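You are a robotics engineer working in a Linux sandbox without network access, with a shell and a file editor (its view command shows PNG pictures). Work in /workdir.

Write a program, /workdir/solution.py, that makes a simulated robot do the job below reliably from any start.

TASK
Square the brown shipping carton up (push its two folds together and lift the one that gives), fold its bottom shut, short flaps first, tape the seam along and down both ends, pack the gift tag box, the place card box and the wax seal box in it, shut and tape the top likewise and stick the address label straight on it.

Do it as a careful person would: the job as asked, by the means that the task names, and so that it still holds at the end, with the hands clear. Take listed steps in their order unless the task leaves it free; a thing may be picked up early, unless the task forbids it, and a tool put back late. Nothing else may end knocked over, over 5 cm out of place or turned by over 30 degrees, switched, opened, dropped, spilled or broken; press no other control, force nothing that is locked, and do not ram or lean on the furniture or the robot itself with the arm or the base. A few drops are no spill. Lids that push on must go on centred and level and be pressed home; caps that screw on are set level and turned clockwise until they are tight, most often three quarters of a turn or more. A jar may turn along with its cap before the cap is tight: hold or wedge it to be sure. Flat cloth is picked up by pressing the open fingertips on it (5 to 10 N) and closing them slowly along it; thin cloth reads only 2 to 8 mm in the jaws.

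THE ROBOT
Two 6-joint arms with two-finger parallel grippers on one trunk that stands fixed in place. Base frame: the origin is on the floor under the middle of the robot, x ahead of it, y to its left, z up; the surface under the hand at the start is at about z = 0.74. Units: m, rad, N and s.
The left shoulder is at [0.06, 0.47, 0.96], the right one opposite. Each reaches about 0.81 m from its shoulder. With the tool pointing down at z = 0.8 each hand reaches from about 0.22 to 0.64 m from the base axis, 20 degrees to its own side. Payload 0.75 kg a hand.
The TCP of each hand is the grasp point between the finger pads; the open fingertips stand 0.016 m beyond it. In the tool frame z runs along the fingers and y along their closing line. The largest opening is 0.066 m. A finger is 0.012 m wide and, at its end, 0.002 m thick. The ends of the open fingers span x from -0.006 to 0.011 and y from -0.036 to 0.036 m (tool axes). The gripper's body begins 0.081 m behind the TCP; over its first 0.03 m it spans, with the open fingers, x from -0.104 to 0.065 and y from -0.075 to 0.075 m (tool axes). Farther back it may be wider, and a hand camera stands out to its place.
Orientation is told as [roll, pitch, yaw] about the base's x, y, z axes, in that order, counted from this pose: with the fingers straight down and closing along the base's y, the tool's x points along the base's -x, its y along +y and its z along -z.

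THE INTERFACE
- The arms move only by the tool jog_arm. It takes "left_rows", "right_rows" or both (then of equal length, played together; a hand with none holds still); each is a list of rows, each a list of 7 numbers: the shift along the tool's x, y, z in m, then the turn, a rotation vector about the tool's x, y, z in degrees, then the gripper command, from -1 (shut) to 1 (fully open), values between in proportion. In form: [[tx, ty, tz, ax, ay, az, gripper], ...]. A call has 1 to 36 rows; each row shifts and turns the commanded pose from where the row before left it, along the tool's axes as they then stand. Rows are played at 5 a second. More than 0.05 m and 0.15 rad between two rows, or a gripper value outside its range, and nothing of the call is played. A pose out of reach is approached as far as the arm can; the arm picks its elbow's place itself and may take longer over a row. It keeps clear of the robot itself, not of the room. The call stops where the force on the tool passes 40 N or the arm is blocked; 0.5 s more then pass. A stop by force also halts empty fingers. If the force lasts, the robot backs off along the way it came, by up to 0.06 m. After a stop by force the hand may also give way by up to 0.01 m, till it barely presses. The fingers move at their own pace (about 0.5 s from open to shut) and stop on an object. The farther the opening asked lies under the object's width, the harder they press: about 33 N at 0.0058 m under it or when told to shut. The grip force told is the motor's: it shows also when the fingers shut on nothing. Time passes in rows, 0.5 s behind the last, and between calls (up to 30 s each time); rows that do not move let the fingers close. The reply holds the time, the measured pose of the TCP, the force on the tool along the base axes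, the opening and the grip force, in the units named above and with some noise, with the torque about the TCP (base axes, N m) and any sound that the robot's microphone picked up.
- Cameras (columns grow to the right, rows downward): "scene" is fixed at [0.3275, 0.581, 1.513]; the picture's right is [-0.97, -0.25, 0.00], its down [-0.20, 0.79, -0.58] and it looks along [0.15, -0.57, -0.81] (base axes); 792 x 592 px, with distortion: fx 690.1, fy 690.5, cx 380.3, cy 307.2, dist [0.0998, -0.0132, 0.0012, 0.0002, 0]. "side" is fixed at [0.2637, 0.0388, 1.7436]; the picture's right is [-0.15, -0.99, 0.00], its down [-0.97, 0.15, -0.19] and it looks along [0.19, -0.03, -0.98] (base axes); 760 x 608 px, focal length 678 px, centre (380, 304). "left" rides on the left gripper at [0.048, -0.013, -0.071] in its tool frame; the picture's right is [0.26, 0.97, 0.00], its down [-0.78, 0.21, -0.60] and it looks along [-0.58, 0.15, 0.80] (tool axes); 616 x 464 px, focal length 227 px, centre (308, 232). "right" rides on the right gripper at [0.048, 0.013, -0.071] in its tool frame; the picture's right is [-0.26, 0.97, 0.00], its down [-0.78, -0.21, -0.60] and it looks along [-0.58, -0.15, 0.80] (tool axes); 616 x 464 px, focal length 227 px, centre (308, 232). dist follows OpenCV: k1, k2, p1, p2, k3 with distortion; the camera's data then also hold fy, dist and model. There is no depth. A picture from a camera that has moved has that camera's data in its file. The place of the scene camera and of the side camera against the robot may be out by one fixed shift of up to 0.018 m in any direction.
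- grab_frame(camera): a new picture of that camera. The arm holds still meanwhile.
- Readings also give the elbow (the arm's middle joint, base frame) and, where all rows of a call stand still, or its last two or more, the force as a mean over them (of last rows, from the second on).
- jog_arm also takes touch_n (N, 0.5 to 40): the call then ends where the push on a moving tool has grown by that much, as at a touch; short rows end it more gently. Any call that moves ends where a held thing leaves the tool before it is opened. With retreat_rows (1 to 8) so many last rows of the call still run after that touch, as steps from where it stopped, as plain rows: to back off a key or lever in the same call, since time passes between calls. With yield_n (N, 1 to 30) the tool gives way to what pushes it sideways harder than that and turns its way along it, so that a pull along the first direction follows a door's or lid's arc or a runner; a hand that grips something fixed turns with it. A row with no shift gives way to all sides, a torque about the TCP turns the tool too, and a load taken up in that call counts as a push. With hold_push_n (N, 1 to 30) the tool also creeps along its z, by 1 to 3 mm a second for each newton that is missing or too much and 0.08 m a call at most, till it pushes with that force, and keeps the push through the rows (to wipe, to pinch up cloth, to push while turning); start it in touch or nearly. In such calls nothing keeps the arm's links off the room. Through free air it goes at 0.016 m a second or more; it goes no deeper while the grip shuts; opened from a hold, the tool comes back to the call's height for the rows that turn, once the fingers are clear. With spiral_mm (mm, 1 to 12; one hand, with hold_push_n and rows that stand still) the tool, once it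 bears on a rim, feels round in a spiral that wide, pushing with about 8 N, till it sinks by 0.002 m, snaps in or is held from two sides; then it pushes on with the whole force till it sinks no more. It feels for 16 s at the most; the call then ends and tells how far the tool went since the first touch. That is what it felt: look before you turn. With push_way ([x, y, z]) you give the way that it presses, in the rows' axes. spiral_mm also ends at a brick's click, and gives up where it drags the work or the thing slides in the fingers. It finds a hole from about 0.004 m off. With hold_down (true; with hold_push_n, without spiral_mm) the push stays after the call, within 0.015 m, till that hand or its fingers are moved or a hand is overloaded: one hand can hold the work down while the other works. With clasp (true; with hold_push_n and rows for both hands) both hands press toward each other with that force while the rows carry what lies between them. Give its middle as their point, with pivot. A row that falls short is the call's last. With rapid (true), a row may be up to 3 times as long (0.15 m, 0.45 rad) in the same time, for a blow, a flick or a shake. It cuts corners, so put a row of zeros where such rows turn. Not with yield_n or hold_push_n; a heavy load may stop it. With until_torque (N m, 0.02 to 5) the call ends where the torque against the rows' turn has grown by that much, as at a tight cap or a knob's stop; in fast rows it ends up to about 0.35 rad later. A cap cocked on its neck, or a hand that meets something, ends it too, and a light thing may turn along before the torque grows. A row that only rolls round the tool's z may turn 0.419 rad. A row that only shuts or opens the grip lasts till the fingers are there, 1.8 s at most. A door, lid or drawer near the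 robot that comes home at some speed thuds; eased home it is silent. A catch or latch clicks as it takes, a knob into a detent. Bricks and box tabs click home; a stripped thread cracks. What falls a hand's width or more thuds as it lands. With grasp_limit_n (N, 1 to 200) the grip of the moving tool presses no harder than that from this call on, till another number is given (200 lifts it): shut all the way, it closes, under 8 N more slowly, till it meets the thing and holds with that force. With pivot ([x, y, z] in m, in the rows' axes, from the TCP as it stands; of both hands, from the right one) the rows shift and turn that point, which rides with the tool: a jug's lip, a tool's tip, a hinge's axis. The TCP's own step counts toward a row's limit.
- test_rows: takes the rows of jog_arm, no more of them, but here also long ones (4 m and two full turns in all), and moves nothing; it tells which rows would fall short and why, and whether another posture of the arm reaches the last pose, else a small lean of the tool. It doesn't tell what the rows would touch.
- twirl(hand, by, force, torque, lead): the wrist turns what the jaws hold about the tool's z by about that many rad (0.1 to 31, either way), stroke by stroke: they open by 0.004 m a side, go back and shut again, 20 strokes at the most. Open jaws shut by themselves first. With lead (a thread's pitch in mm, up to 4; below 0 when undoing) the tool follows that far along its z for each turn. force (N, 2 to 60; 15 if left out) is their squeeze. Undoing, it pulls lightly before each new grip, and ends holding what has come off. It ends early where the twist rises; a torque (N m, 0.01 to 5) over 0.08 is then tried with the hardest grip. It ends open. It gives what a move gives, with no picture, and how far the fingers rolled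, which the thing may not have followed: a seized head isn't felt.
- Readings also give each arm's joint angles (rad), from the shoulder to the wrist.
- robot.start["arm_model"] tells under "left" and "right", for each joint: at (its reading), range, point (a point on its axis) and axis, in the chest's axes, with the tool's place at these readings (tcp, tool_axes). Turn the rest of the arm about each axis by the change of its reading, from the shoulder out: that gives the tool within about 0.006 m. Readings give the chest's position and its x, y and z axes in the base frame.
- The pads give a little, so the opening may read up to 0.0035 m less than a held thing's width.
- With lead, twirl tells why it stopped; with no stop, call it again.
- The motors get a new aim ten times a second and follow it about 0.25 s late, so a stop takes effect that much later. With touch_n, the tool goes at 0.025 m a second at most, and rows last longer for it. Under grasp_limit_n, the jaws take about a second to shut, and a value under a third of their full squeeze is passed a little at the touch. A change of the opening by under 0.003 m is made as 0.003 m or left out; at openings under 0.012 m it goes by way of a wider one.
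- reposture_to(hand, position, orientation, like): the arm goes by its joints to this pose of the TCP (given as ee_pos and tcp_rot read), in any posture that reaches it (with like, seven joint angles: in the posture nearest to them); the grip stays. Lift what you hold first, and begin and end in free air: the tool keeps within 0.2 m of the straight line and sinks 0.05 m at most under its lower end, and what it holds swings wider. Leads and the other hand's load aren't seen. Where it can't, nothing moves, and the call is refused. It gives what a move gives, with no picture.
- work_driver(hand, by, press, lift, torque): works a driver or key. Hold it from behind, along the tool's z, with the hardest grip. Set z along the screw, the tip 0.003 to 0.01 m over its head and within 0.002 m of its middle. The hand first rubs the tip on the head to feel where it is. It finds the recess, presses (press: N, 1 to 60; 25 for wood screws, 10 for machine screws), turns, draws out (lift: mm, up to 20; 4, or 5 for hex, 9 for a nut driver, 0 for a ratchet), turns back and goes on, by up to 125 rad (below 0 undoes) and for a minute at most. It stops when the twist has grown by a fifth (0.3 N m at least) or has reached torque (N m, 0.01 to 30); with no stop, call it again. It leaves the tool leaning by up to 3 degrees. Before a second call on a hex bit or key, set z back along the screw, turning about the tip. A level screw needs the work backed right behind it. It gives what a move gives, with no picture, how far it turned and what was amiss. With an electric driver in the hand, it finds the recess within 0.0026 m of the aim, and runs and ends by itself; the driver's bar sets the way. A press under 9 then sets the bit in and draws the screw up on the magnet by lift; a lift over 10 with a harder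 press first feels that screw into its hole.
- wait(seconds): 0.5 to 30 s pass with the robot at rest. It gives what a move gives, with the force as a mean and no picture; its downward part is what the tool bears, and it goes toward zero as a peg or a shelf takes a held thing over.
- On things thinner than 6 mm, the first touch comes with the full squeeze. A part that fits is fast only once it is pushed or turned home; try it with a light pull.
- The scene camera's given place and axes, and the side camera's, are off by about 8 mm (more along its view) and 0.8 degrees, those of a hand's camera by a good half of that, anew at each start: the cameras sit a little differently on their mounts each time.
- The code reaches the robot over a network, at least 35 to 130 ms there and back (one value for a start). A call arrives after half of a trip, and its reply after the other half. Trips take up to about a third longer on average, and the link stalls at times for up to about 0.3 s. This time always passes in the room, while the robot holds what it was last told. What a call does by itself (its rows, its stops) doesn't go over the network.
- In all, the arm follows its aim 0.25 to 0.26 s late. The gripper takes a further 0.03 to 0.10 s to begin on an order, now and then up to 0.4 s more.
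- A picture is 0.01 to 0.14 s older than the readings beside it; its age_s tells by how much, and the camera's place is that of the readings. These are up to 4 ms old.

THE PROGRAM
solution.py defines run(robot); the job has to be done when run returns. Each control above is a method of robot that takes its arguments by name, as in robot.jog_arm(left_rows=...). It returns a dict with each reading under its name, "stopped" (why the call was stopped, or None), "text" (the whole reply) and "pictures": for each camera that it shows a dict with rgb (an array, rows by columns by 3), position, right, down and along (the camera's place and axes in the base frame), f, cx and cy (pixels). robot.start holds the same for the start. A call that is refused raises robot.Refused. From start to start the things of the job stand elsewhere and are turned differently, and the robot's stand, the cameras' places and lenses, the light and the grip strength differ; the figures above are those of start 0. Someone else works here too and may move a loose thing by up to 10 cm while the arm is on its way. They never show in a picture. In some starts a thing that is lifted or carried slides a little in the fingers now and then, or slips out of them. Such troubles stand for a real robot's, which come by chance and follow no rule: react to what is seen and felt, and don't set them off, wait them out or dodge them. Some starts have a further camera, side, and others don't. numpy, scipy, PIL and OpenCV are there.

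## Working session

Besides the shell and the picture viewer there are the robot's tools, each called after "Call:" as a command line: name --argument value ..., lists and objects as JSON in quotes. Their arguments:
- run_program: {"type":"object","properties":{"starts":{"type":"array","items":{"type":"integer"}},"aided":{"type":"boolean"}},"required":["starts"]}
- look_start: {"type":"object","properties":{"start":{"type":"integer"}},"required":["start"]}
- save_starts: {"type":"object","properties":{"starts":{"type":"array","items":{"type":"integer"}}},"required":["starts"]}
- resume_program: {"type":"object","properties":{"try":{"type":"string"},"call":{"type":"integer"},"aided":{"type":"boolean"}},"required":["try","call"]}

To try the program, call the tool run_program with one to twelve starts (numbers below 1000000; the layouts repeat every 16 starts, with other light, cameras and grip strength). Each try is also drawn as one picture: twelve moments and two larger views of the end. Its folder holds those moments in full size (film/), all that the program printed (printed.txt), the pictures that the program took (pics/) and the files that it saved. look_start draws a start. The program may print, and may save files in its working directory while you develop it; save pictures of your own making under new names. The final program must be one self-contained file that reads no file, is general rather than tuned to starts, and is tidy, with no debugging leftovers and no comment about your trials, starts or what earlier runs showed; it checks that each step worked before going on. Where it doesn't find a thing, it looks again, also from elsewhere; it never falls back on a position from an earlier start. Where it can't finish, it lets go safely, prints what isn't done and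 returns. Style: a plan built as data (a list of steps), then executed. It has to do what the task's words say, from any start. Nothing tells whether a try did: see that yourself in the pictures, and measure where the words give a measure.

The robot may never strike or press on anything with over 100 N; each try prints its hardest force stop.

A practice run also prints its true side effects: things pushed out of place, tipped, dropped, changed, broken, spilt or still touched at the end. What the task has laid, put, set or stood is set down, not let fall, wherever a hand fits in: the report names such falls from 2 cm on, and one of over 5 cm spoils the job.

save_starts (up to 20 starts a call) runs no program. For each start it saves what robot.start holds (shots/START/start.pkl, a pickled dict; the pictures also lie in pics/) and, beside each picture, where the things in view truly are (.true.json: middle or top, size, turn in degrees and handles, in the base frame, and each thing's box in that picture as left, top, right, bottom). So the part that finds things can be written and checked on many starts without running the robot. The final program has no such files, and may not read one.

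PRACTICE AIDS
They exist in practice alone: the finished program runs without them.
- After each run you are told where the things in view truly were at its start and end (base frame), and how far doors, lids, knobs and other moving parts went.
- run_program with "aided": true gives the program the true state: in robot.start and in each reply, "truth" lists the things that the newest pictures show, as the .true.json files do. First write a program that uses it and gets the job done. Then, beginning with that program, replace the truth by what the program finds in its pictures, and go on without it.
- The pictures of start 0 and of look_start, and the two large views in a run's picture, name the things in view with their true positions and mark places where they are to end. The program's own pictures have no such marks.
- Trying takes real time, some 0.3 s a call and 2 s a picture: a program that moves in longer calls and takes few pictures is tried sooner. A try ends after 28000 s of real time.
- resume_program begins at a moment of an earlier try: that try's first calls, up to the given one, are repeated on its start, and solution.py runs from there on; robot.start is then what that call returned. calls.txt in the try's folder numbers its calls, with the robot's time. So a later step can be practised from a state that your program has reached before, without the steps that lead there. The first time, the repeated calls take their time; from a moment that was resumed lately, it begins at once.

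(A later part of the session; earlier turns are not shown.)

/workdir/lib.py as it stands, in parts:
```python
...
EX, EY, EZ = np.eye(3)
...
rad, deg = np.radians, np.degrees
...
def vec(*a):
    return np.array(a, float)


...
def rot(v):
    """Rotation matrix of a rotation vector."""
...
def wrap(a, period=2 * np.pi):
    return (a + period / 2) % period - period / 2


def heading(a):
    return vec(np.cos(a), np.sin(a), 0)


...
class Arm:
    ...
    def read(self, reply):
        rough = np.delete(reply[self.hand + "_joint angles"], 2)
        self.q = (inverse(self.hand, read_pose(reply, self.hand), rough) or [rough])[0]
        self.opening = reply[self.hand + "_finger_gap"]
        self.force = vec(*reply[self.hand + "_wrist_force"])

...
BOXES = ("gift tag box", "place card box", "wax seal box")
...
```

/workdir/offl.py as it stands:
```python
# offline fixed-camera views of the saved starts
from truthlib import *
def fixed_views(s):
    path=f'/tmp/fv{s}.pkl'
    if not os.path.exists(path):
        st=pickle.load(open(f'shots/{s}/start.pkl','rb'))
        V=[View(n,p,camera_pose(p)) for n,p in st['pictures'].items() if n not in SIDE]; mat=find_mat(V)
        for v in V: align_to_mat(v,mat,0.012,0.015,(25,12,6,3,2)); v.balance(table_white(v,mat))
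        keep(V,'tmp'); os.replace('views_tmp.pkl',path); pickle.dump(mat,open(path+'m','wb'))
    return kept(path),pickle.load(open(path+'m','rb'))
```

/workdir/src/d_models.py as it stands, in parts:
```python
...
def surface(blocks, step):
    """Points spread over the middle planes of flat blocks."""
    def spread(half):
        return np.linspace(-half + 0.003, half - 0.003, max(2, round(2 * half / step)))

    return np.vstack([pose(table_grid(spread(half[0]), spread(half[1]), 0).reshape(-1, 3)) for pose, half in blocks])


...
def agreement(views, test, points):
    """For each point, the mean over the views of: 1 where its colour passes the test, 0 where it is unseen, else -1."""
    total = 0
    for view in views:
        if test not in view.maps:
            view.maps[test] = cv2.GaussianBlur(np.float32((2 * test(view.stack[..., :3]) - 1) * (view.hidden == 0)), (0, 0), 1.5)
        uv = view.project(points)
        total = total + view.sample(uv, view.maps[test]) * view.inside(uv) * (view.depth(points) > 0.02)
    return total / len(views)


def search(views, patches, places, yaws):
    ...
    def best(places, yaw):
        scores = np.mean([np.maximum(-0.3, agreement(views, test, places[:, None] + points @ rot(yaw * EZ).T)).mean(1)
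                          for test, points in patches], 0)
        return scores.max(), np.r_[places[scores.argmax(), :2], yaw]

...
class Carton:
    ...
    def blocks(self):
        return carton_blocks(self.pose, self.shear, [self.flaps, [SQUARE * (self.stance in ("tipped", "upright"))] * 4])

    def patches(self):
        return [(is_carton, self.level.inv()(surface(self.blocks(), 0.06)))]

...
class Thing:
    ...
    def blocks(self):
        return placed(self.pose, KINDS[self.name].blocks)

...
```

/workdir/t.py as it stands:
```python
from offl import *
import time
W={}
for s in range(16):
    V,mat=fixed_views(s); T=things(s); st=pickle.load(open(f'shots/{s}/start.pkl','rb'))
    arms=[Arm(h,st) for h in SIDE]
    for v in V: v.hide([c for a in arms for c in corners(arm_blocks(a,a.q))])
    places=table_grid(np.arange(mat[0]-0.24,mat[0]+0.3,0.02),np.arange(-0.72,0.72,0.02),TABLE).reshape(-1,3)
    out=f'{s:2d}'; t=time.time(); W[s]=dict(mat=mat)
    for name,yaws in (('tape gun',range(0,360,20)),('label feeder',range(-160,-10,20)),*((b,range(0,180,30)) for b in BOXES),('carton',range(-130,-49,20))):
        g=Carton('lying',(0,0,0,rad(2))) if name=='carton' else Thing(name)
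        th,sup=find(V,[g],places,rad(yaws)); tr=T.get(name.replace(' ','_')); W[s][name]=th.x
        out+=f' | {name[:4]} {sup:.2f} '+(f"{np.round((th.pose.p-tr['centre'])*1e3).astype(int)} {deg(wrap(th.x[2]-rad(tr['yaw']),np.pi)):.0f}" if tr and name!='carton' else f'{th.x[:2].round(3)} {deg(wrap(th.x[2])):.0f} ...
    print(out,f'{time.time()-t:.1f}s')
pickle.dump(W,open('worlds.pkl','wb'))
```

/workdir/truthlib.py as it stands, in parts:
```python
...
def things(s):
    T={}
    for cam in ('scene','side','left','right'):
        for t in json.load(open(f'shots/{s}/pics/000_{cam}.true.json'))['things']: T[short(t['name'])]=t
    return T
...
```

```bash
cd /workdir && for n in 060 061 062 063 065 066 067; do echo "######## $n"; awk '{a[NR]=$0} /^RESUME *= *[^N]/{s=NR} END{for(i=s;i<=NR;i++)print a[i]}' runs/${n}_*/solution.py | tail -40; done
```

```text
######## 060
RESUME='/workdir/runs/059_start15/ck_top.pkl'
def gun_err(cell,tag):
    g=TRUTH['red_tape_gun']; L=cell.left; P=L.pose@GUN_HOLD.inv(); off=vec(0.0055,-0.003,0); c=cell.carton
    def loc(p): return np.round(c.level.R.T@(p-c.top)*1e3).astype(int)
    e1=P.R.T@(vec(*g['centre'])+off-P((-0.035,-0.014,0))); e2=P.R.T@(vec(*g['handles'][0])+off-P((-0.129,-0.031,0))) if 'handles' in g else e1*0
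    print(f'[{NCALL[0]}] {tag} roller',loc(P(ROLLER)),'miss',np.round(c.level.R.T@L.miss*1e3),'centre err',np.round(e1*1e3),'handle err',np.round(e2*1e3),g['yaw'],g['tilt'],'F',L.force,'q',qs(L.q),'gap',L.opening,'C',TRUTH['C_inside']['top'],TRUTH['C_inside']['yaw'])
def main(cell):
    L,R=cell.left,cell.right; c=cell.things['carton']=Carton('upright',cell.carton.x); H=GUN_HOLD
    g=TRUTH['red_tape_gun']; print(g); Rg=rot(rad(g['yaw'])*EZ); G=Pose(vec(*g['centre'])+Rg@vec(0.035,0.014,0)+vec(0.0055,-0.003,0),Rg)
    L.grip=0.4; R.grip=-1
    way=Way(L,[[G@H+0.12*EZ,G@H+0.045*EZ,G@H]]); cell.begin(way); cell.move({L:G@H},0.1)
    cell.grip(L,0,4); say(cell,'shut',L); gun_err(cell,'shut')
    L.load=(0.4,H.inv()((-0.005,-0.008,-0.003))); L.point=H.inv()(ROLLER); L.held=placed(H.inv(),GUN_BLOCKS)
    cell.move({L:G@H+0.2*EZ},0.15); gun_err(cell,'lift')
    legs,worst=gun_legs(c,L,H); print('worst',worst)
    near=[arm_blocks(L,q) for q,_ in legs['over'][-3:]+legs['start'][::2]]
    ways=[(Way(R,[[flat_on(c,along,turn,-0.04,0.09),flat_on(c,along,turn,0.033,0.07),flat_on(c,along,turn,0.033,0,13),flat_on(c,along,turn,0.033,0,3),flat_on(c,along,turn,-0.042,0,3),flat_on(c,along,turn,-0.042,0,8)]]),along,turn) for along in (0.015,0.035,0.055) for turn in (-15,0,15)]
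    def room(w): return -1 if w.path is None else min(0.02,min(clearance(b,arm_blocks(R,R.trace(w.path[:3],w.q)[-1])) for b in near))+0.05*w.ease
    holder,along,turn=max(ways,key=lambda w:room(w[0])); print('holder',along,turn,room(holder),holder.ease)
    cell.travel({L:legs['wait'][0][0]}); gun_err(cell,'wait')
    cell.begin(holder); R.point=vec(-0.012,0,-0.012); keep(cell.views(),'held')
    cell.move({R:holder.path[2]},0.05); say(cell,'hold',R); tcarton()
    cell.glide({L:legs['over'][:-2]},0.15); cell.settle(L); cell.glide({L:legs['over'][-2:]},0.08); gun_err(cell,'beside'); checkpoint(cell,'beside')
    shot(cell,'side',c.top,0.4,'beside'); shot(cell,'scene',c.top,0.4,'beside')
    cell.glide({L:legs['start'][:2]},0.03); gun_err(cell,'wall')
    cell.glide({L:legs['start'][2:]},0.035); gun_err(cell,'top'); tcarton()
    cell.move({R:holder.path[3:]},0.08)
    cell.glide({L:legs['along']},0.05); gun_err(cell,'along'); checkpoint(cell,'along')
    cell.move({R:holder.path[-1]+0.04*EZ},0.1); R.point=TIP; R.grip=1
    stop=Way(R,[[backstop(c,0.04)+0.07*EZ,backstop(c,0.015),backstop(c,0,3)]]); cell.begin(stop); cell.move({R:stop.path[2]},0.04); say(cell,'stop',R)
    q=R.aim; back=[(q,-f*c.u) for f in (3,5,7,8,8,8)]
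    cell.glide({L:legs['down'][:4],R:back[:4]},0.03); gun_err(cell,'corner')
    cell.glide({L:legs['down'][4:]},0.03); gun_err(cell,'down'); say(cell,'stop',R); shot(cell,'scene',c.top-0.1*c.u,0.25,'down'); checkpoint(cell,'down')
    cell.glide({L:legs['cut']},0.06); gun_err(cell,'cut')
    cell.glide({L:legs['away'][:1],R:[(q,0*EZ)]},0.06); cell.glide({L:legs['away'][1:]},0.12); cell.move({R:stop.path[1::-1]})
    shot(cell,'right',c.top+0.1*c.u,0.25,'right end',flip=True); shot(cell,'scene',c.top-0.1*c.u,0.25,'left end')
    back=Way(L,[[G@H+0.2*EZ,G@H+0.03*EZ,G@H]]); cell.begin(back); L.load=(0,np.zeros(3)); cell.move({L:G@H},0.05)
    L.grip=0.4; cell.stay([L],4); L.held=[]; L.point=TIP; cell.move({L:G@H+0.12*EZ}); L.grip=1
    cell.watch(c.top); V=cell.views(); keep(V,'taped'); show(V,[],c.top,0.35,'end'); print(TRUTH['red_tape_gun']); tcarton(); checkpoint(cell,'taped')
######## 061
def gun_err(cell,tag,H):
    g=TRUTH['red_tape_gun']; L=cell.left; P=L.pose@H.inv(); off=vec(0.0055,-0.003,0); c=cell.carton
    def loc(p): return np.round(c.level.R.T@(p-c.top)*1e3).astype(int)
    e1=P.R.T@(vec(*g['centre'])+off-P((-0.0335,-0.0095,0)))
    print(f'[{NCALL[0]}] {tag} roller',loc(P(ROLLER)),'miss',np.round(c.level.R.T@L.miss*1e3),'err',np.round(e1*1e3),'skew',g['yaw']-round(deg(c.x[2])),g['tilt'],'F',L.force,'q',qs(L.q),'C',TRUTH['C_inside']['top'][:2],TRUTH['C_inside']['yaw'])
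def main(cell):
    L,R=cell.left,cell.right; c=cell.carton; H=GUN_HOLD; G=level((0.5938,0.2934,rad(-92)))+0.029*EZ
    L.point=H.inv()(ROLLER); L.held=placed(H.inv(),GUN_BLOCKS)
    legs,worst=gun_legs(c,L,H); print('worst',worst)
    near=[arm_blocks(L,q) for q,_ in legs['over'][-3:]+legs['start'][::2]]
    ways=[(Way(R,[shutting_path(c,along,turn)]),along,turn) for along in (0.015,0.035,0.055) for turn in (-15,0,15)]
    def room(w): return -1 if w.path is None else min(0.02,min(clearance(b,arm_blocks(R,R.trace(w.path,w.q)[-1])) for b in near))+0.05*w.ease
    holder,along,turn=max(ways,key=lambda w:room(w[0])); print('holder',along,turn,room(holder),holder.ease)
    cell.travel({L:legs['wait'][0][0]}); gun_err(cell,'wait',H)
    V=[cell.look(n) for n in ('scene','side','right')]; keep(V,'wait'); P=L.pose@H.inv()
    for vs in (V,V[:1],V[1:2],V[2:]):
        x,s=fit_outline(vs,lambda x:gun_model(P@Pose(x[:3],rot(x[3:]))),np.zeros(6),[0.004]*3+[0.03]*3,step=0.005); print('in hand',np.round(x[:3]*1e3,1),np.round(deg(x[3:]),1),round(s,2))
    cell.begin(holder); R.point=vec(-0.008,0,-0.002)
    cell.move({R:holder.path[2:]},0.05); say(cell,'hold',R); tcarton()
    V=[cell.look(n) for n in ('scene','side','right')]; keep(V,'held')
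    c,s=Carton(c.stance,np.r_[c.x[:4],[np.pi/2]*4]).fitted(V,np.r_[0.01,0.01,0.05,0.01,[0.0]*4]); print(cs(c),s)
    if not os.environ.get('DRY'): cell.things['carton']=c
    c=cell.carton; show(V,c.blocks(),c.top,0.35,'held')
    legs,worst=gun_legs(c,L,H); print('worst',worst)
    cell.glide({L:legs['over'][:-2]},0.15); cell.settle(L); cell.glide({L:legs['over'][-2:]},0.08); gun_err(cell,'beside',H)
    cell.glide({L:legs['start'][:2]},0.03); gun_err(cell,'wall',H)
    cell.glide({L:legs['start'][2:]},0.035); gun_err(cell,'top',H); tcarton()
    cell.move({R:[flat_on(c,along,turn,*p) for p in ((0.012,0,3),(-0.042,0,3),(-0.042,0,8))]},0.08)
    cell.glide({L:legs['along']},0.05); gun_err(cell,'along',H)
    cell.move({R:R.goal+0.04*EZ},0.1); R.point=TIP; R.grip=1
    stop=Way(R,[[backstop(c,0.04)+0.07*EZ,backstop(c,0.015),backstop(c,0,3)]]); cell.begin(stop); cell.move({R:stop.path[2]},0.04); say(cell,'stop',R)
    q=R.aim; back=[(q,-f*c.u) for f in (3,5,7,8,8,8)]
    cell.glide({L:legs['down'][:4],R:back[:4]},0.03); gun_err(cell,'corner',H)
    cell.glide({L:legs['down'][4:]},0.03); gun_err(cell,'down',H); say(cell,'stop',R); shot(cell,'scene',c.top-0.1*c.u,0.25,'down')
    cell.glide({L:legs['cut']},0.06); gun_err(cell,'cut',H)
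    cell.glide({L:legs['away'][:1],R:[(q,0*EZ)]},0.06); cell.glide({L:legs['away'][1:]},0.12); cell.move({R:stop.path[1::-1]})
    shot(cell,'right',c.top+0.1*c.u,0.25,'right end',flip=True); shot(cell,'scene',c.top-0.1*c.u,0.25,'left end')
    back=Way(L,[[G@H+0.2*EZ,G@H+0.03*EZ,G@H]]); cell.begin(back); L.load=(0,np.zeros(3)); cell.move({L:G@H},0.05)
    L.grip=0.4; cell.stay([L],4); L.held=[]; L.point=TIP; cell.move({L:G@H+0.12*EZ}); L.grip=1
    cell.watch(c.top); V=cell.views(); keep(V,'taped'); show(V,[],c.top,0.35,'end'); print(TRUTH['red_tape_gun']); tcarton(); checkpoint(cell,'taped')
######## 062
RESUME=(61,391)
def gun_err(cell,tag,H):
    g=TRUTH['red_tape_gun']; L=cell.left; P=L.pose@H.inv(); off=vec(0.0055,-0.003,0); c=cell.carton
    def loc(p): return np.round(c.level.R.T@(p-c.top)*1e3).astype(int)
    e1=P.R.T@(vec(*g['centre'])+off-P((-0.0335,-0.0095,0)))
    print(f'[{NCALL[0]}] {tag} roller',loc(P(ROLLER)),'miss',np.round(c.level.R.T@L.miss*1e3),'err',np.round(e1*1e3),'skew',g['yaw']-round(deg(c.x[2])),g['tilt'],'F',L.force,'q',qs(L.q),'C',TRUTH['C']['centre'][:2],TRUTH['C']['yaw'])
def main(cell):
    L,R=cell.left,cell.right; c=cell.carton; H=GUN_HOLD; G=level((0.5938,0.2934,rad(-92)))+0.029*EZ
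    L.point=H.inv()(ROLLER); L.held=placed(H.inv(),GUN_BLOCKS)
    along,turn=0.035,0; c=cell.things['carton']=Carton('upright',np.r_[0.4136,0.0064,rad(vec(-75.6,92.9,90,90,90,90))])
    legs,worst=gun_legs(c,L,H); print('worst',worst)
    cell.glide({L:legs['over'][:-2]},0.15); cell.settle(L); cell.glide({L:legs['over'][-2:]},0.08); gun_err(cell,'beside',H)
    cell.glide({L:legs['start'][:2]},0.03); gun_err(cell,'wall',H)
    cell.glide({L:legs['start'][2:]},0.035); gun_err(cell,'top',H); tcarton()
    cell.move({R:[flat_on(c,along,turn,*p) for p in ((0.012,0,3),(-0.042,0,3),(-0.042,0,8))]},0.08)
    cell.glide({L:legs['along']},0.05); gun_err(cell,'along',H)
    cell.move({R:R.goal+0.04*EZ},0.1); R.point=TIP; R.grip=1
    stop=Way(R,[[backstop(c,0.04)+0.07*EZ,backstop(c,0.015),backstop(c,0,1)]]); cell.begin(stop); cell.move({R:stop.path[2]},0.04); say(cell,'stop',R)
    q=R.aim; back=[(q,-f*c.u) for f in (2,6)]
    cell.glide({L:legs['edge']},0.03); gun_err(cell,'edge',H)
    cell.glide({L:legs['down'][:2],R:back},0.03); gun_err(cell,'corner',H)
    cell.glide({L:legs['down'][2:]},0.03); gun_err(cell,'down',H); say(cell,'stop',R)
    cell.glide({L:legs['cut']},0.06); gun_err(cell,'cut',H)
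    cell.glide({L:legs['away'][:1],R:[(q,0*EZ)]},0.06); cell.glide({L:legs['away'][1:]},0.12); cell.move({R:stop.path[1::-1]})
    shot(cell,'right',c.top+0.1*c.u,0.25,'right end',flip=True)
    back=Way(L,[[G@H+0.2*EZ,G@H+0.03*EZ,G@H]]); cell.begin(back); L.load=(0,np.zeros(3)); cell.move({L:G@H},0.05)
    L.grip=0.4; cell.stay([L],4); L.held=[]; L.point=TIP; cell.move({L:G@H+0.12*EZ}); L.grip=1
    cell.watch(c.top); V=cell.views(); keep(V,'taped'); show(V,[],c.top,0.35,'end'); print(TRUTH['red_tape_gun']); tcarton(); checkpoint(cell,'taped')
######## 063
RESUME=(62,403)
def main(cell):
    L,R=cell.left,cell.right; c=cell.carton; H=GUN_HOLD; G=level((0.5938,0.2934,rad(-92)))+0.029*EZ
    legs,worst=gun_legs(c,L,H); print('worst',worst)
    q=R.aim; back=[(q,-f*c.u) for f in (2,5)]
    cell.glide({L:legs['edge']},0.03); gun_err(cell,'edge')
    cell.glide({L:legs['down'][:2],R:back},0.03); gun_err(cell,'corner')
    cell.glide({L:legs['down'][2:]},0.03); gun_err(cell,'down'); say(cell,'stop',R)
    cell.glide({L:legs['cut'][:1]},0.06); gun_err(cell,'cut')
    cell.glide({L:legs['cut'][1:]},0.06); gun_err(cell,'cut')
    cell.glide({L:legs['away'][:1],R:[(q,0*EZ)]},0.06); cell.glide({L:legs['away'][1:]},0.12); cell.move({R:[backstop(c,0.015),backstop(c,0.04)+0.07*EZ]})
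    back=Way(L,[[G@H+0.2*EZ,G@H+0.03*EZ,G@H]]); cell.begin(back); L.load=(0,np.zeros(3)); cell.move({L:G@H},0.05)
    L.grip=0.4; cell.stay([L],4); L.held=[]; L.point=TIP; cell.move({L:G@H+0.12*EZ}); L.grip=1
    cell.watch(c.top); V=cell.views(); keep(V,'taped'); show(V,[],c.top,0.35,'end'); print(TRUTH['red_tape_gun']); tcarton(); checkpoint(cell,'taped')
######## 065
RESUME='/workdir/runs/063_start15/ck_taped.pkl'
def main(cell):
    L,R=cell.left,cell.right
    F=level((0.4312,0.2565,-1.7918)); d=F.R[:,1]; obst=cell.obstacles()+placed(F,[span((-0.06,0.06),(-0.049,0.058),(0,0.074))])+[span((0.1,1),(-1,1),(0.5,TABLE))]
    P=F((0,-0.083+0.011,0.0765)); paths=[]
    for roll in (1,-1):
        g=tips_at(P,aim(slant(d,55),roll*F.R[:,0])); paths.append([g+(-0.04*d+0.06*EZ),g+(-0.03*d),g,g+(0.03*EZ-0.01*d),g+0.09*EZ])
    L.grip=grip_for(0.03); way=Way(L,paths,obst); print(way.ease,way.choice,qs(way.q))
    eye=P+vec(0.0,-0.2,0.1); poses=[Pose(eye,aim(P-eye,heading(a)))@R.eye().inv() for a in np.arange(0,6.28,0.2)]
    found=[q for p in poses for q in R.postures(p,R.aim,0.15)]; print(len(found))
    cell.watch(cell.carton.top+0.1*EY,R)
    cell.begin(way); say(cell,'pre',L); shot(cell,'left',P,0.15,'pre')
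    cell.move({L:way.path[2]},0.04); say(cell,'at',L); shot(cell,'left',P,0.15,'at')
    cell.grip(L,0,5); say(cell,'shut',L); shot(cell,'left',P,0.15,'shut'); shot(cell,'scene',P,0.15,'shut'); print(TRUTH['address_label'])
    cell.move({L:way.path[3]},0.03); say(cell,'lift',L); shot(cell,'left',L.pose(TIP),0.15,'lift'); shot(cell,'scene',P,0.2,'lift'); print(TRUTH['address_label'])
    cell.move({L:way.path[4]},0.06); say(cell,'up',L); V=cell.views(); keep(V,'label'); show(V,[],L.pose(TIP)+0.02*d,0.16,'up'); print(TRUTH['address_label']); print(L.pose.p,L.pose.R)
    checkpoint(cell,'label')
######## 066
RESUME='/workdir/runs/065_start15/ck_label.pkl'
def lab(tag): t=TRUTH['address_label']; print('   ',tag,t['centre'],t['yaw'],t['tilt'],t['foot_top_z'],t['call'],NCALL[0])
def main(cell):
    L,R=cell.left,cell.right; c=cell.carton
    if not os.environ.get('DRY'):
        c,s=c.fitted([cell.look(n) for n in ('scene','side','right')],np.r_[0.01,0.01,0.1,0.02,[0]*4]); print(cs(c),s); cell.things['carton']=c
    T=c.top-0.04*c.w; u=c.u; A=aim(slant(u,55),c.w*np.sign(L.pose.R[:,0]@np.cross(EZ,L.pose.R[:,2])))
    at=lambda s,z: tips_at(T+s*u+z*EZ,A)
    way=Way(L,[[at(-0.013,0.09),at(-0.013,0.055),at(-0.013,0.04),at(-0.0244,0.009),at(-0.055,0.02),at(-0.07,0.06)]]); print(way.ease,qs(way.q),T)
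    cell.begin(way); say(cell,'pre',L); shot(cell,'right',T,0.2,'pre'); lab('pre')
    cell.move({L:way.path[2]},0.03); shot(cell,'right',T,0.2,'touch'); lab('touch')
    cell.move({L:way.path[3]},0.03); say(cell,'laid',L); shot(cell,'right',T,0.2,'laid'); shot(cell,'left',T,0.15,'laid'); lab('laid')
    cell.grip(L,0.012,5); say(cell,'open',L); shot(cell,'left',T,0.15,'open'); lab('open')
    cell.move({L:way.path[4]},0.03); say(cell,'back',L); shot(cell,'left',T,0.15,'back'); lab('back')
    cell.move({L:way.path[5]},0.06); shot(cell,'left',T,0.15,'off'); shot(cell,'scene',T,0.2,'off'); lab('off')
    checkpoint(cell,'laid')
######## 067
RESUME=(66,452)
def lab(tag): t=TRUTH['address_label']; print('   ',tag,t['centre'],t['yaw'],t['tilt'],t['foot_top_z'],t['call'],NCALL[0],TRUTH['C']['centre'],TRUTH['C']['yaw'])
def main(cell):
    L,R=cell.left,cell.right; c=cell.carton
    T=c.top-0.04*c.w; u=c.u; A=L.goal.R
    at=lambda s,z: tips_at(T+s*u+z*EZ,A)
    B=aim(slant(-u,12),-u); on=lambda s,z,f=0: tips_at(T+s*u+z*EZ,B).pushing(-f*EZ)
    R.grip=grip_for(0.02)
    way=Way(R,[[on(0.035,0.06),on(0.028,0.012),on(0.028,0.001),on(0.028,0.001,6),on(0.028,0.001),on(0.02,0.008),on(0.003,0.008),on(0.003,0.001),on(0.003,0.001,9)]])
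    print(way.ease,qs(way.q),[round(clearance(arm_blocks(R,q),arm_blocks(L,L.aim)),3) for q in R.trace(way.path,way.q)])
    cell.begin(way); cell.move({R:way.path[2:4]},0.03); say(cell,'far',R); lab('far')
    cell.move({R:way.path[4:]},0.04); say(cell,'mid',R);shot(cell,'left',T,0.15,'mid'); lab('mid')
    cell.grip(L,0.012,5); say(cell,'open',L)
    for s,z in ((-0.03,0.009),(-0.036,0.009),(-0.045,0.009),(-0.06,0.012),(-0.08,0.04)):
        cell.move({L:at(s,z)},0.03); say(cell,'back',L); shot(cell,'left',T,0.15,'back'); lab('back')
    cell.move({R:[on(0.003,0.001),on(0.0,0.025),on(-0.026,0.025),on(-0.026,0.001),on(-0.026,0.001,6),on(-0.026,0.001),on(-0.02,0.05)]},0.04)
    cell.watch(c.top); V=cell.views(); keep(V,'label'); show(V,[],T,0.15,'end'); lab('end')
    checkpoint(cell,'done')
```

```bash
cd /workdir && python3 - <<'E'
import re
p='src/d_models.py'; s=open(p).read()
s=s.replace('''the mean over the views of: 1 where its colour passes the test, 0 where it is unseen, else -1."""''','''the mean over the views of: 1 where its colour passes the test, 0 where it is unseen, else -0.3."""''')
s=s.replace("np.float32((2 * test(view.stack[..., :3]) - 1) * (view.hidden == 0))","np.float32((1.3 * test(view.stack[..., :3]) - 0.3) * (view.hidden == 0))")
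s=s.replace('''        scores = np.mean([np.maximum(-0.3, agreement(views, test, places[:, None] + points @ rot(yaw * EZ).T)).mean(1)
                          for test, points in patches], 0)''','''        scores = np.mean([agreement(views, test, places[:, None] + points @ rot(yaw * EZ).T).mean(1) for test, points in patches], 0)''')
s=s.replace("surface(self.blocks(), 0.06)","surface(self.blocks(), 0.04)")
open(p,'w').write(s)
E
./mk; python3 t.py
```

```text
 0 | tape 0.77 [0.583 0.404] -88 | labe 0.66 [  5  16 -37] 0 | gift 0.00 [-208 -369   -3] -73 | plac 0.76 [ 6 11 -4] 1 | wax  0.49 [ 5 15 -1] 2 | cart 0.78 [0.442 0.103] -69 2.2s
 1 | tape 0.66 [0.683 0.45 ] -90 | labe 0.72 [ -7   6 -38] 0 | gift 0.78 [-7  6  2] -0 | plac 0.93 [-8  6  1] -0 | wax  0.78 [-7  5  0] -0 | cart 0.69 [0.536 0.196] -104 2.4s
 2 | tape 0.71 [0.639 0.395] -90 | labe 0.66 [ -1  -1 -37] -1 | gift 0.72 [-1  0  0] -0 | plac 0.66 [ 0 -5 -2] 0 | wax  0.42 [-9 -5 -1] -89 | cart 0.73 [0.494 0.141] -82 2.5s
 3 | tape 0.77 [0.595 0.406] -90 | labe 0.13 [-40   4 -37] 3 | gift 0.93 [ 5 12  0] -0 | plac 0.74 [ 6 12 -1] -0 | wax  0.92 [ 5 12 -1] 0 | cart 0.80 [0.447 0.056] -81 2.5s
 4 | tape 0.81 [0.54  0.415] -86 | labe 0.80 [0.357 0.425] -95 | gift 0.85 [10  0 -3] -1 | plac 0.84 [11 -1  0] -0 | wax  0.64 [11 -2  1] 1 | cart 0.77 [0.423 0.146] -94 2.4s
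 5 | tape 0.73 [0.555 0.39 ] -90 | labe 0.46 [ 14  -3 -37] 1 | gift 0.65 [15  0  4] 2 | plac 0.81 [15 -5  0] 0 | wax  0.63 [15 -5 -1] 1 | cart 0.77 [0.426 0.084] -103 2.4s
 6 | tape 0.61 [0.517 0.256] -88 | labe 0.12 [  74 -779  -37] 36 | gift 0.94 [-13  -2   0] -0 | plac 0.67 [-14  -2   0] -0 | wax  0.78 [-13  -2   0] -0 | cart 0.82 [0.425 0.01 ] -95 2.6s
 7 | tape 0.74 [0.566 0.351] -91 | labe 0.68 [-15   2 -37] -0 | gift 0.75 [-16   1   0] -1 | plac 0.32 [-28  31  -1] -89 | wax  0.65 [-14   1   0] -2 | cart 0.69 [0.443 0.088] -97 2.6s
 8 | tape 0.79 [0.514 0.244] -88 | labe 0.84 [-14   3 -38] -1 | gift 0.91 [-13   2   0] 0 | plac 0.94 [-14   1  -1] -0 | wax  0.83 [-14   1  -1] 0 | cart 0.83 [ 0.409 -0.04 ] -82 2.3s
 9 | tape 0.90 [0.541 0.279] -90 | labe 0.14 [  27 -701  -37] 86 | gift 0.75 [ 8 16 -1] -1 | plac 0.58 [ 11   9 -13] -2 | wax  0.69 [ 7 15 -1] -1 | cart 0.84 [0.397 0.03 ] -59 2.3s
10 | tape 0.72 [0.578 0.337] -86 | labe 0.75 [ -4   2 -37] 0 | gift 0.92 [-4  2  0] -0 | plac 0.71 [-3  1  0] -0 | wax  0.88 [-3  2  0] -0 | cart 0.79 [0.457 0.083] -95 2.5s
11 | tape 0.76 [0.639 0.35 ] -90 | labe 0.09 [  -3 -616  -37] -84 | gift 0.94 [-1  5  0] 0 | plac 0.93 [-1  6  0] -0 | wax  0.73 [-1  5  0] -0 | cart 0.23 [0.451 0.063] -100 2.6s
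12 | tape 0.76 [0.522 0.38 ] -87 | labe 0.15 [ -14 -773  -37] 43 | gift 0.85 [-9 -1 -1] -0 | plac 0.58 [-9  0 -2] -0 | wax  0.84 [-10  -1   0] -0 | cart 0.79 [0.414 0.124] -83 2.6s
13 | tape 0.74 [0.585 0.293] -92 | labe 0.54 [0.414 0.29 ] -66 | gift 0.64 [ 1 -9  1] -0 | plac 0.81 [ 1 -8  1] -1 | wax  0.61 [ 1 -9 -1] 1 | cart 0.78 [0.467 0.005] -88 2.6s
14 | tape 0.74 [0.599 0.294] -90 | labe 0.77 [  9   0 -37] 0 | gift 0.86 [9 0 0] -0 | plac 0.81 [ 9 -1  0] -0 | wax  0.74 [9 0 0] 0 | cart 0.14 [0.541 0.039] -98 2.5s
15 | tape 0.80 [0.595 0.294] -90 | labe 0.72 [  5   0 -38] 0 | gift 0.93 [6 0 0] -0 | plac 0.53 [-35  60  -8] -90 | wax  0.60 [ 1 16 -1] 0 | cart 0.86 [0.487 0.033] -87 2.3s
```

```bash
cd /workdir && cat > mkworlds.py <<'E'
from offl import *
W=pickle.load(open('worlds.pkl','rb'))
for s in range(16):
    T=things(s); w=W[s]
    ds=[w[b][:2]-T[b.replace(' ','_')]['centre'][:2] for b in BOXES]; off=np.median(ds,0)
    if s in(15,): off=vec(0.0055,-0.001)
    if s in(0,): off=vec(0.005,0.015)
    if s in(7,): off=vec(-0.015,0.001)
    for b in BOXES+('label feeder',):
        t=T.get(b.replace(' ','_'))
        if t: w[b]=np.r_[t['centre'][:2]+off,rad(t['yaw'])]
    f=w['label feeder']; f[2]=wrap(f[2]+np.pi/2,np.pi)-np.pi/2
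    c=T['C_inside']; u=heading(rad(c['yaw'])); o=np.array(c['top'])+0.0395*np.cross(EZ,u)
    w['carton']=np.r_[o[:2]+off,rad(c['yaw']),rad(2),0,0,0,0]
    print(s,w['mat'][:2],*[f'{k[:4]} {np.round(v[:2],2)} {deg(wrap(v[2])):.0f}' for k,v in w.items() if k!='mat'])
pickle.dump(W,open('worlds16.pkl','wb'))
E
python3 mkworlds.py; python3 truthlib.py >/dev/null
```

```text
0 [0.52  0.096] tape [0.58 0.4 ] -88 labe [0.42 0.38] -90 gift [ 0.48 -0.36] 73 plac [ 0.53 -0.22] 73 wax  [ 0.58 -0.31] 73 cart [0.44 0.1 ] -69
1 [0.608 0.136] tape [0.68 0.45] -90 labe [0.48 0.48] -76 gift [ 0.63 -0.34] 154 plac [ 0.51 -0.27] 154 wax  [ 0.6  -0.23] 154 cart [0.54 0.2 ] -104
2 [0.564 0.08 ] tape [0.64 0.39] -90 labe [0.48 0.34] -79 gift [ 0.52 -0.25] -111 plac [ 0.46 -0.38] -111 wax  [ 0.41 -0.28] -111 cart [0.49 0.14] -82
3 [0.52  0.092] tape [0.59 0.41] -90 labe [0.38 0.34] -80 gift [ 0.43 -0.31] 15 plac [ 0.57 -0.28] 15 wax  [ 0.52 -0.37] 15 cart [0.45 0.06] -81
4 [0.476 0.08 ] tape [0.54 0.42] -86 labe [0.36 0.43] -95 gift [ 0.38 -0.23] -39 plac [ 0.49 -0.33] -39 wax  [ 0.38 -0.34] -39 cart [0.42 0.14] -94
5 [0.48  0.076] tape [0.56 0.39] -90 labe [0.36 0.34] -73 gift [ 0.41 -0.29] -17 plac [ 0.54 -0.34] -17 wax  [ 0.45 -0.39] -17 cart [0.43 0.08] -103
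6 [ 0.452 -0.072] tape [0.52 0.26] -88 labe [0.33 0.26] -118 gift [ 0.5  -0.46] -141 plac [ 0.38 -0.54] -141 wax  [ 0.39 -0.43] -141 cart [0.42 0.01] -95
7 [0.5   0.032] tape [0.57 0.35] -91 labe [0.35 0.35] -81 gift [ 0.42 -0.43] 69 plac [ 0.48 -0.3 ] 69 wax  [ 0.53 -0.39] 69 cart [0.44 0.09] -97
8 [ 0.452 -0.068] tape [0.51 0.24] -88 labe [0.33 0.22] -111 gift [ 0.43 -0.43] -111 plac [ 0.37 -0.56] -111 wax  [ 0.33 -0.47] -111 cart [ 0.41 -0.04] -82
9 [ 0.472 -0.004] tape [0.54 0.28] -90 labe [0.37 0.26] -100 gift [ 0.47 -0.32] -104 plac [ 0.42 -0.46] -104 wax  [ 0.37 -0.37] -104 cart [0.4  0.03] -60
10 [0.512 0.032] tape [0.58 0.34] -86 labe [0.36 0.29] -94 gift [ 0.38 -0.4 ] 53 plac [ 0.48 -0.29] 53 wax  [ 0.49 -0.39] 53 cart [0.46 0.08] -95
11 [0.564 0.036] tape [0.64 0.35] -90 labe [0.47 0.28] -60 gift [ 0.51 -0.28] -16 plac [ 0.65 -0.33] -16 wax  [ 0.56 -0.38] -16 cart [0.49 0.06] -99
12 [0.456 0.08 ] tape [0.52 0.38] -87 labe [0.33 0.38] -108 gift [ 0.46 -0.35] -155 plac [ 0.32 -0.41] -155 wax  [ 0.36 -0.31] -155 cart [0.41 0.12] -83
13 [ 0.516 -0.028] tape [0.58 0.29] -92 labe [0.41 0.29] -66 gift [ 0.39 -0.47] 62 plac [ 0.47 -0.34] 62 wax  [ 0.5  -0.44] 62 cart [0.47 0.  ] -88
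14 [ 0.524 -0.02 ] tape [0.6  0.29] -90 labe [0.41 0.26] -107 gift [ 0.43 -0.32] -23 plac [ 0.56 -0.39] -23 wax  [ 0.46 -0.43] -23 cart [0.48 0.05] -95
15 [ 0.52 -0.02] tape [0.59 0.29] -90 labe [0.43 0.26] -103 gift [ 0.61 -0.36] -165 plac [ 0.47 -0.38] -165 wax  [ 0.52 -0.29] -165 cart [0.49 0.03] -87
```

View /workdir/v/a.png

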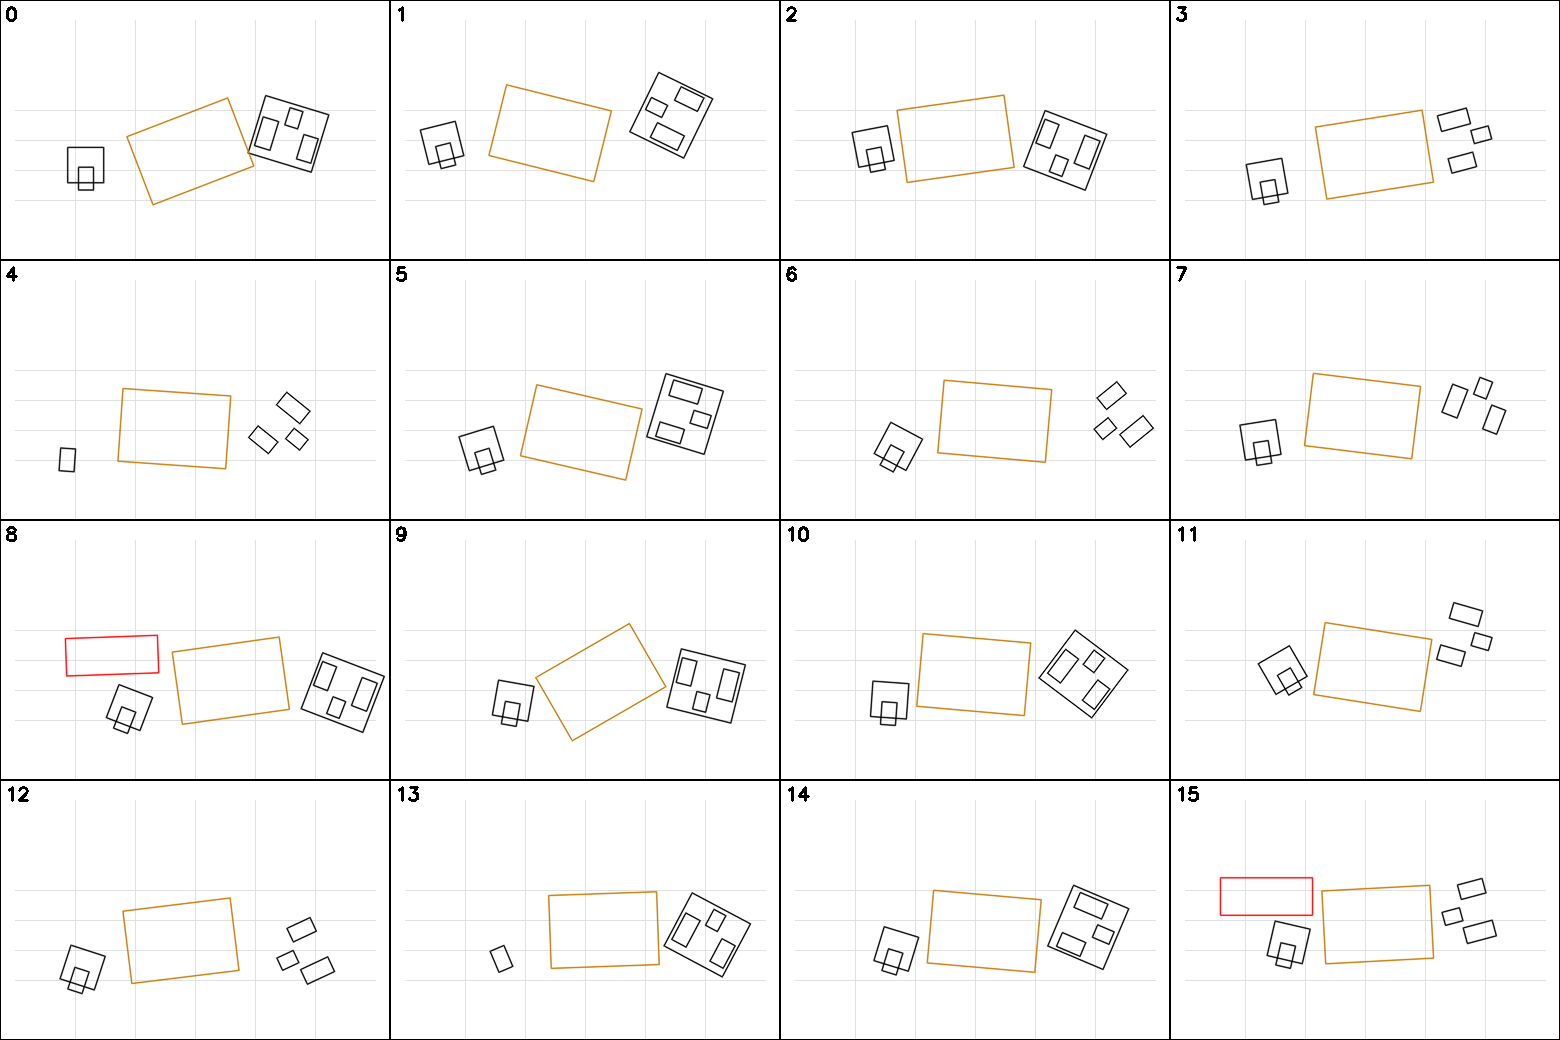

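```bash
cd /workdir && for n in 032; do awk '{a[NR]=$0} /^RESUME *= *[^N]/{s=NR} END{for(i=s;i<=NR;i++)print a[i]}' runs/${n}_*/solution.py | tail -32; cut -c1-170 runs/032_*/out.txt | head -24; done; cut -c1-170 runs/063_*/out.txt | grep -i heard | head -5; python3 - <<'E'
import pickle,glob
L=pickle.load(open(glob.glob('/workdir/runs/063_*/log.pkl')[0],'rb'))
print([ (e['n'],e['rep'].get('heard')) for e in L if e['rep'].get('heard')]); print(L[0]['rep'].keys())
E
```

```text
RESUME='/workdir/runs/022_start15/ck_sq.pkl'
def tilt(d,t): return d*np.sin(rad(t))-EZ*np.cos(rad(t))
def main(rig):
    L,R=rig.left,rig.right
    C=lying(rig.flat); u,v=C.R[:,0],C.R[:,1]; o=vec(*C.p[:2],TABLE)
    off=vec(0.4825,0.034,0)-C.p*vec(1,1,0); print('truth-world',off)
    def RR(t): return aim(tilt(-u,t),u)
    def arc2(t,r=0.135): return o+0.105*u+0.0035*EZ+r*(np.cos(rad(t))*u+np.sin(rad(t))*EZ)+0.004*(np.sin(rad(t))*u-np.cos(rad(t))*EZ)-0.005*v
    R.push=-2*u
    rig.move({R:[tips_at(arc2(t),RR(60)) for t in (70,80,90)]},0.08)
    g=L.goal; d=0.068*u
    L.push=-15*EZ+4*u; rig.move({L:g+0.001*u},0.05)
    L.push=-15*EZ+8*u
    rig.move({L:g+d,R:tips_at(arc2(90)+0.8*d,RR(60))},0.04); say(rig,'drag'); snap(rig,'side'); tcarton()
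    L.push=-12*EZ; g=L.pose
    rig.move({L:g,R:[tips_at(arc2(t)+0.78*d,RR(60)) for t in range(100,136,7)]},0.08); rig.call('wait',seconds=8); say(rig,'bent'); snap(rig,'side'); tcarton()
    R.push=0*u
    rig.move({R:[tips_at(arc2(t)+0.78*d,RR(60)) for t in (120,105,90,75,65)]},0.1)
    L.push=0*EZ; rig.move({L:[g+0.005*EZ,g+(0.03*EZ-0.04*v)],R:R.goal+(0.05*u+0.03*EZ)},0.1)
    rig.move({L:L.goal+(0.12*EZ-0.02*v-0.05*u)})
    rig.swing({L:parked(L),R:parked(R)})
    shot(rig,'scene',o,0.5); shot(rig,'side',o,0.5); tcarton()
    P,sh,fl=truth_pose(C); rig.C=P+-off; rig.off=off; rig.shear=sh; print(rig.C.p,deg(rotvec(rig.C.R)),deg(sh))
    checkpoint(rig,'squared')
truth-world [-0.0049  0.0001  0.    ]
[50 t=56.8] drag l tip[ 0.376 -0.058  0.742] e[-2.   6.8 -3.2] r[0.9 0.2 1.3] F[-9.  28.2 21.8] gap0.0
[50 t=56.8] drag r tip[ 0.486 -0.124  0.877] e[-4.9  5.1 -1.2] r[ 0.  -0.1  0.7] F[ 9.3  4.8 -4.8] gap0.0
     [0.445, 0.066, 0.818] -85.0 backB=0 backT=0 backW=145 frontB=0 frontT=0 leftB=0 leftW=35 rightB=-0 rightT=0 rightW=35
[53 t=68.8] bent l tip[ 0.376 -0.058  0.742] e[-0.1 -0.5 -0. ] r[-0.3 -0.   0.2] F[ 0.3  2.9 12.2] gap0.0
[53 t=68.8] bent r tip[ 0.483 -0.026  0.844] e[-3.1  5.7  2.2] r[-0.   0.1  0.5] F[-4.7 -2.3  2.1] gap0.0
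     [0.445, 0.066, 0.818] -85.0 backB=0 backT=0 backW=145 frontB=0 frontT=0 leftB=0 leftW=35 rightB=-0 rightT=0 rightW=35
     [0.445, 0.066, 0.818] -85.0 
[0.489  0.0699 0.7436] [  0.8134   1.0634 -86.4839] 90.0
== checkpoint squared call 60 t=79.6
[404]   >> ['heard: rip']
[405]   >> ['heard: rip']
[407]   >> ['heard: snap, rip']
[408]   >> ['heard: snap']
[(404, 'rip'), (405, 'rip'), (407, 'snap, rip'), (408, 'snap')]
dict_keys(['stopped', 'text', 't', 'left_ee_pos', 'left_tcp_rot', 'left_wrist_force', 'left_wrist_torque', 'left_finger_gap', 'left_grip_force', 'left_joint angles', 'left_elbow', 'right_ee_pos', 'right_tcp_rot', 'right_wrist_force', 'right_wrist_torque', 'right_finger_gap', 'right_grip_force', 'right_joint angles', 'right_elbow', "left joints allow a turn about the tool's z of", 'chest position', 'chest axes', 'heard', 'truth'])
```

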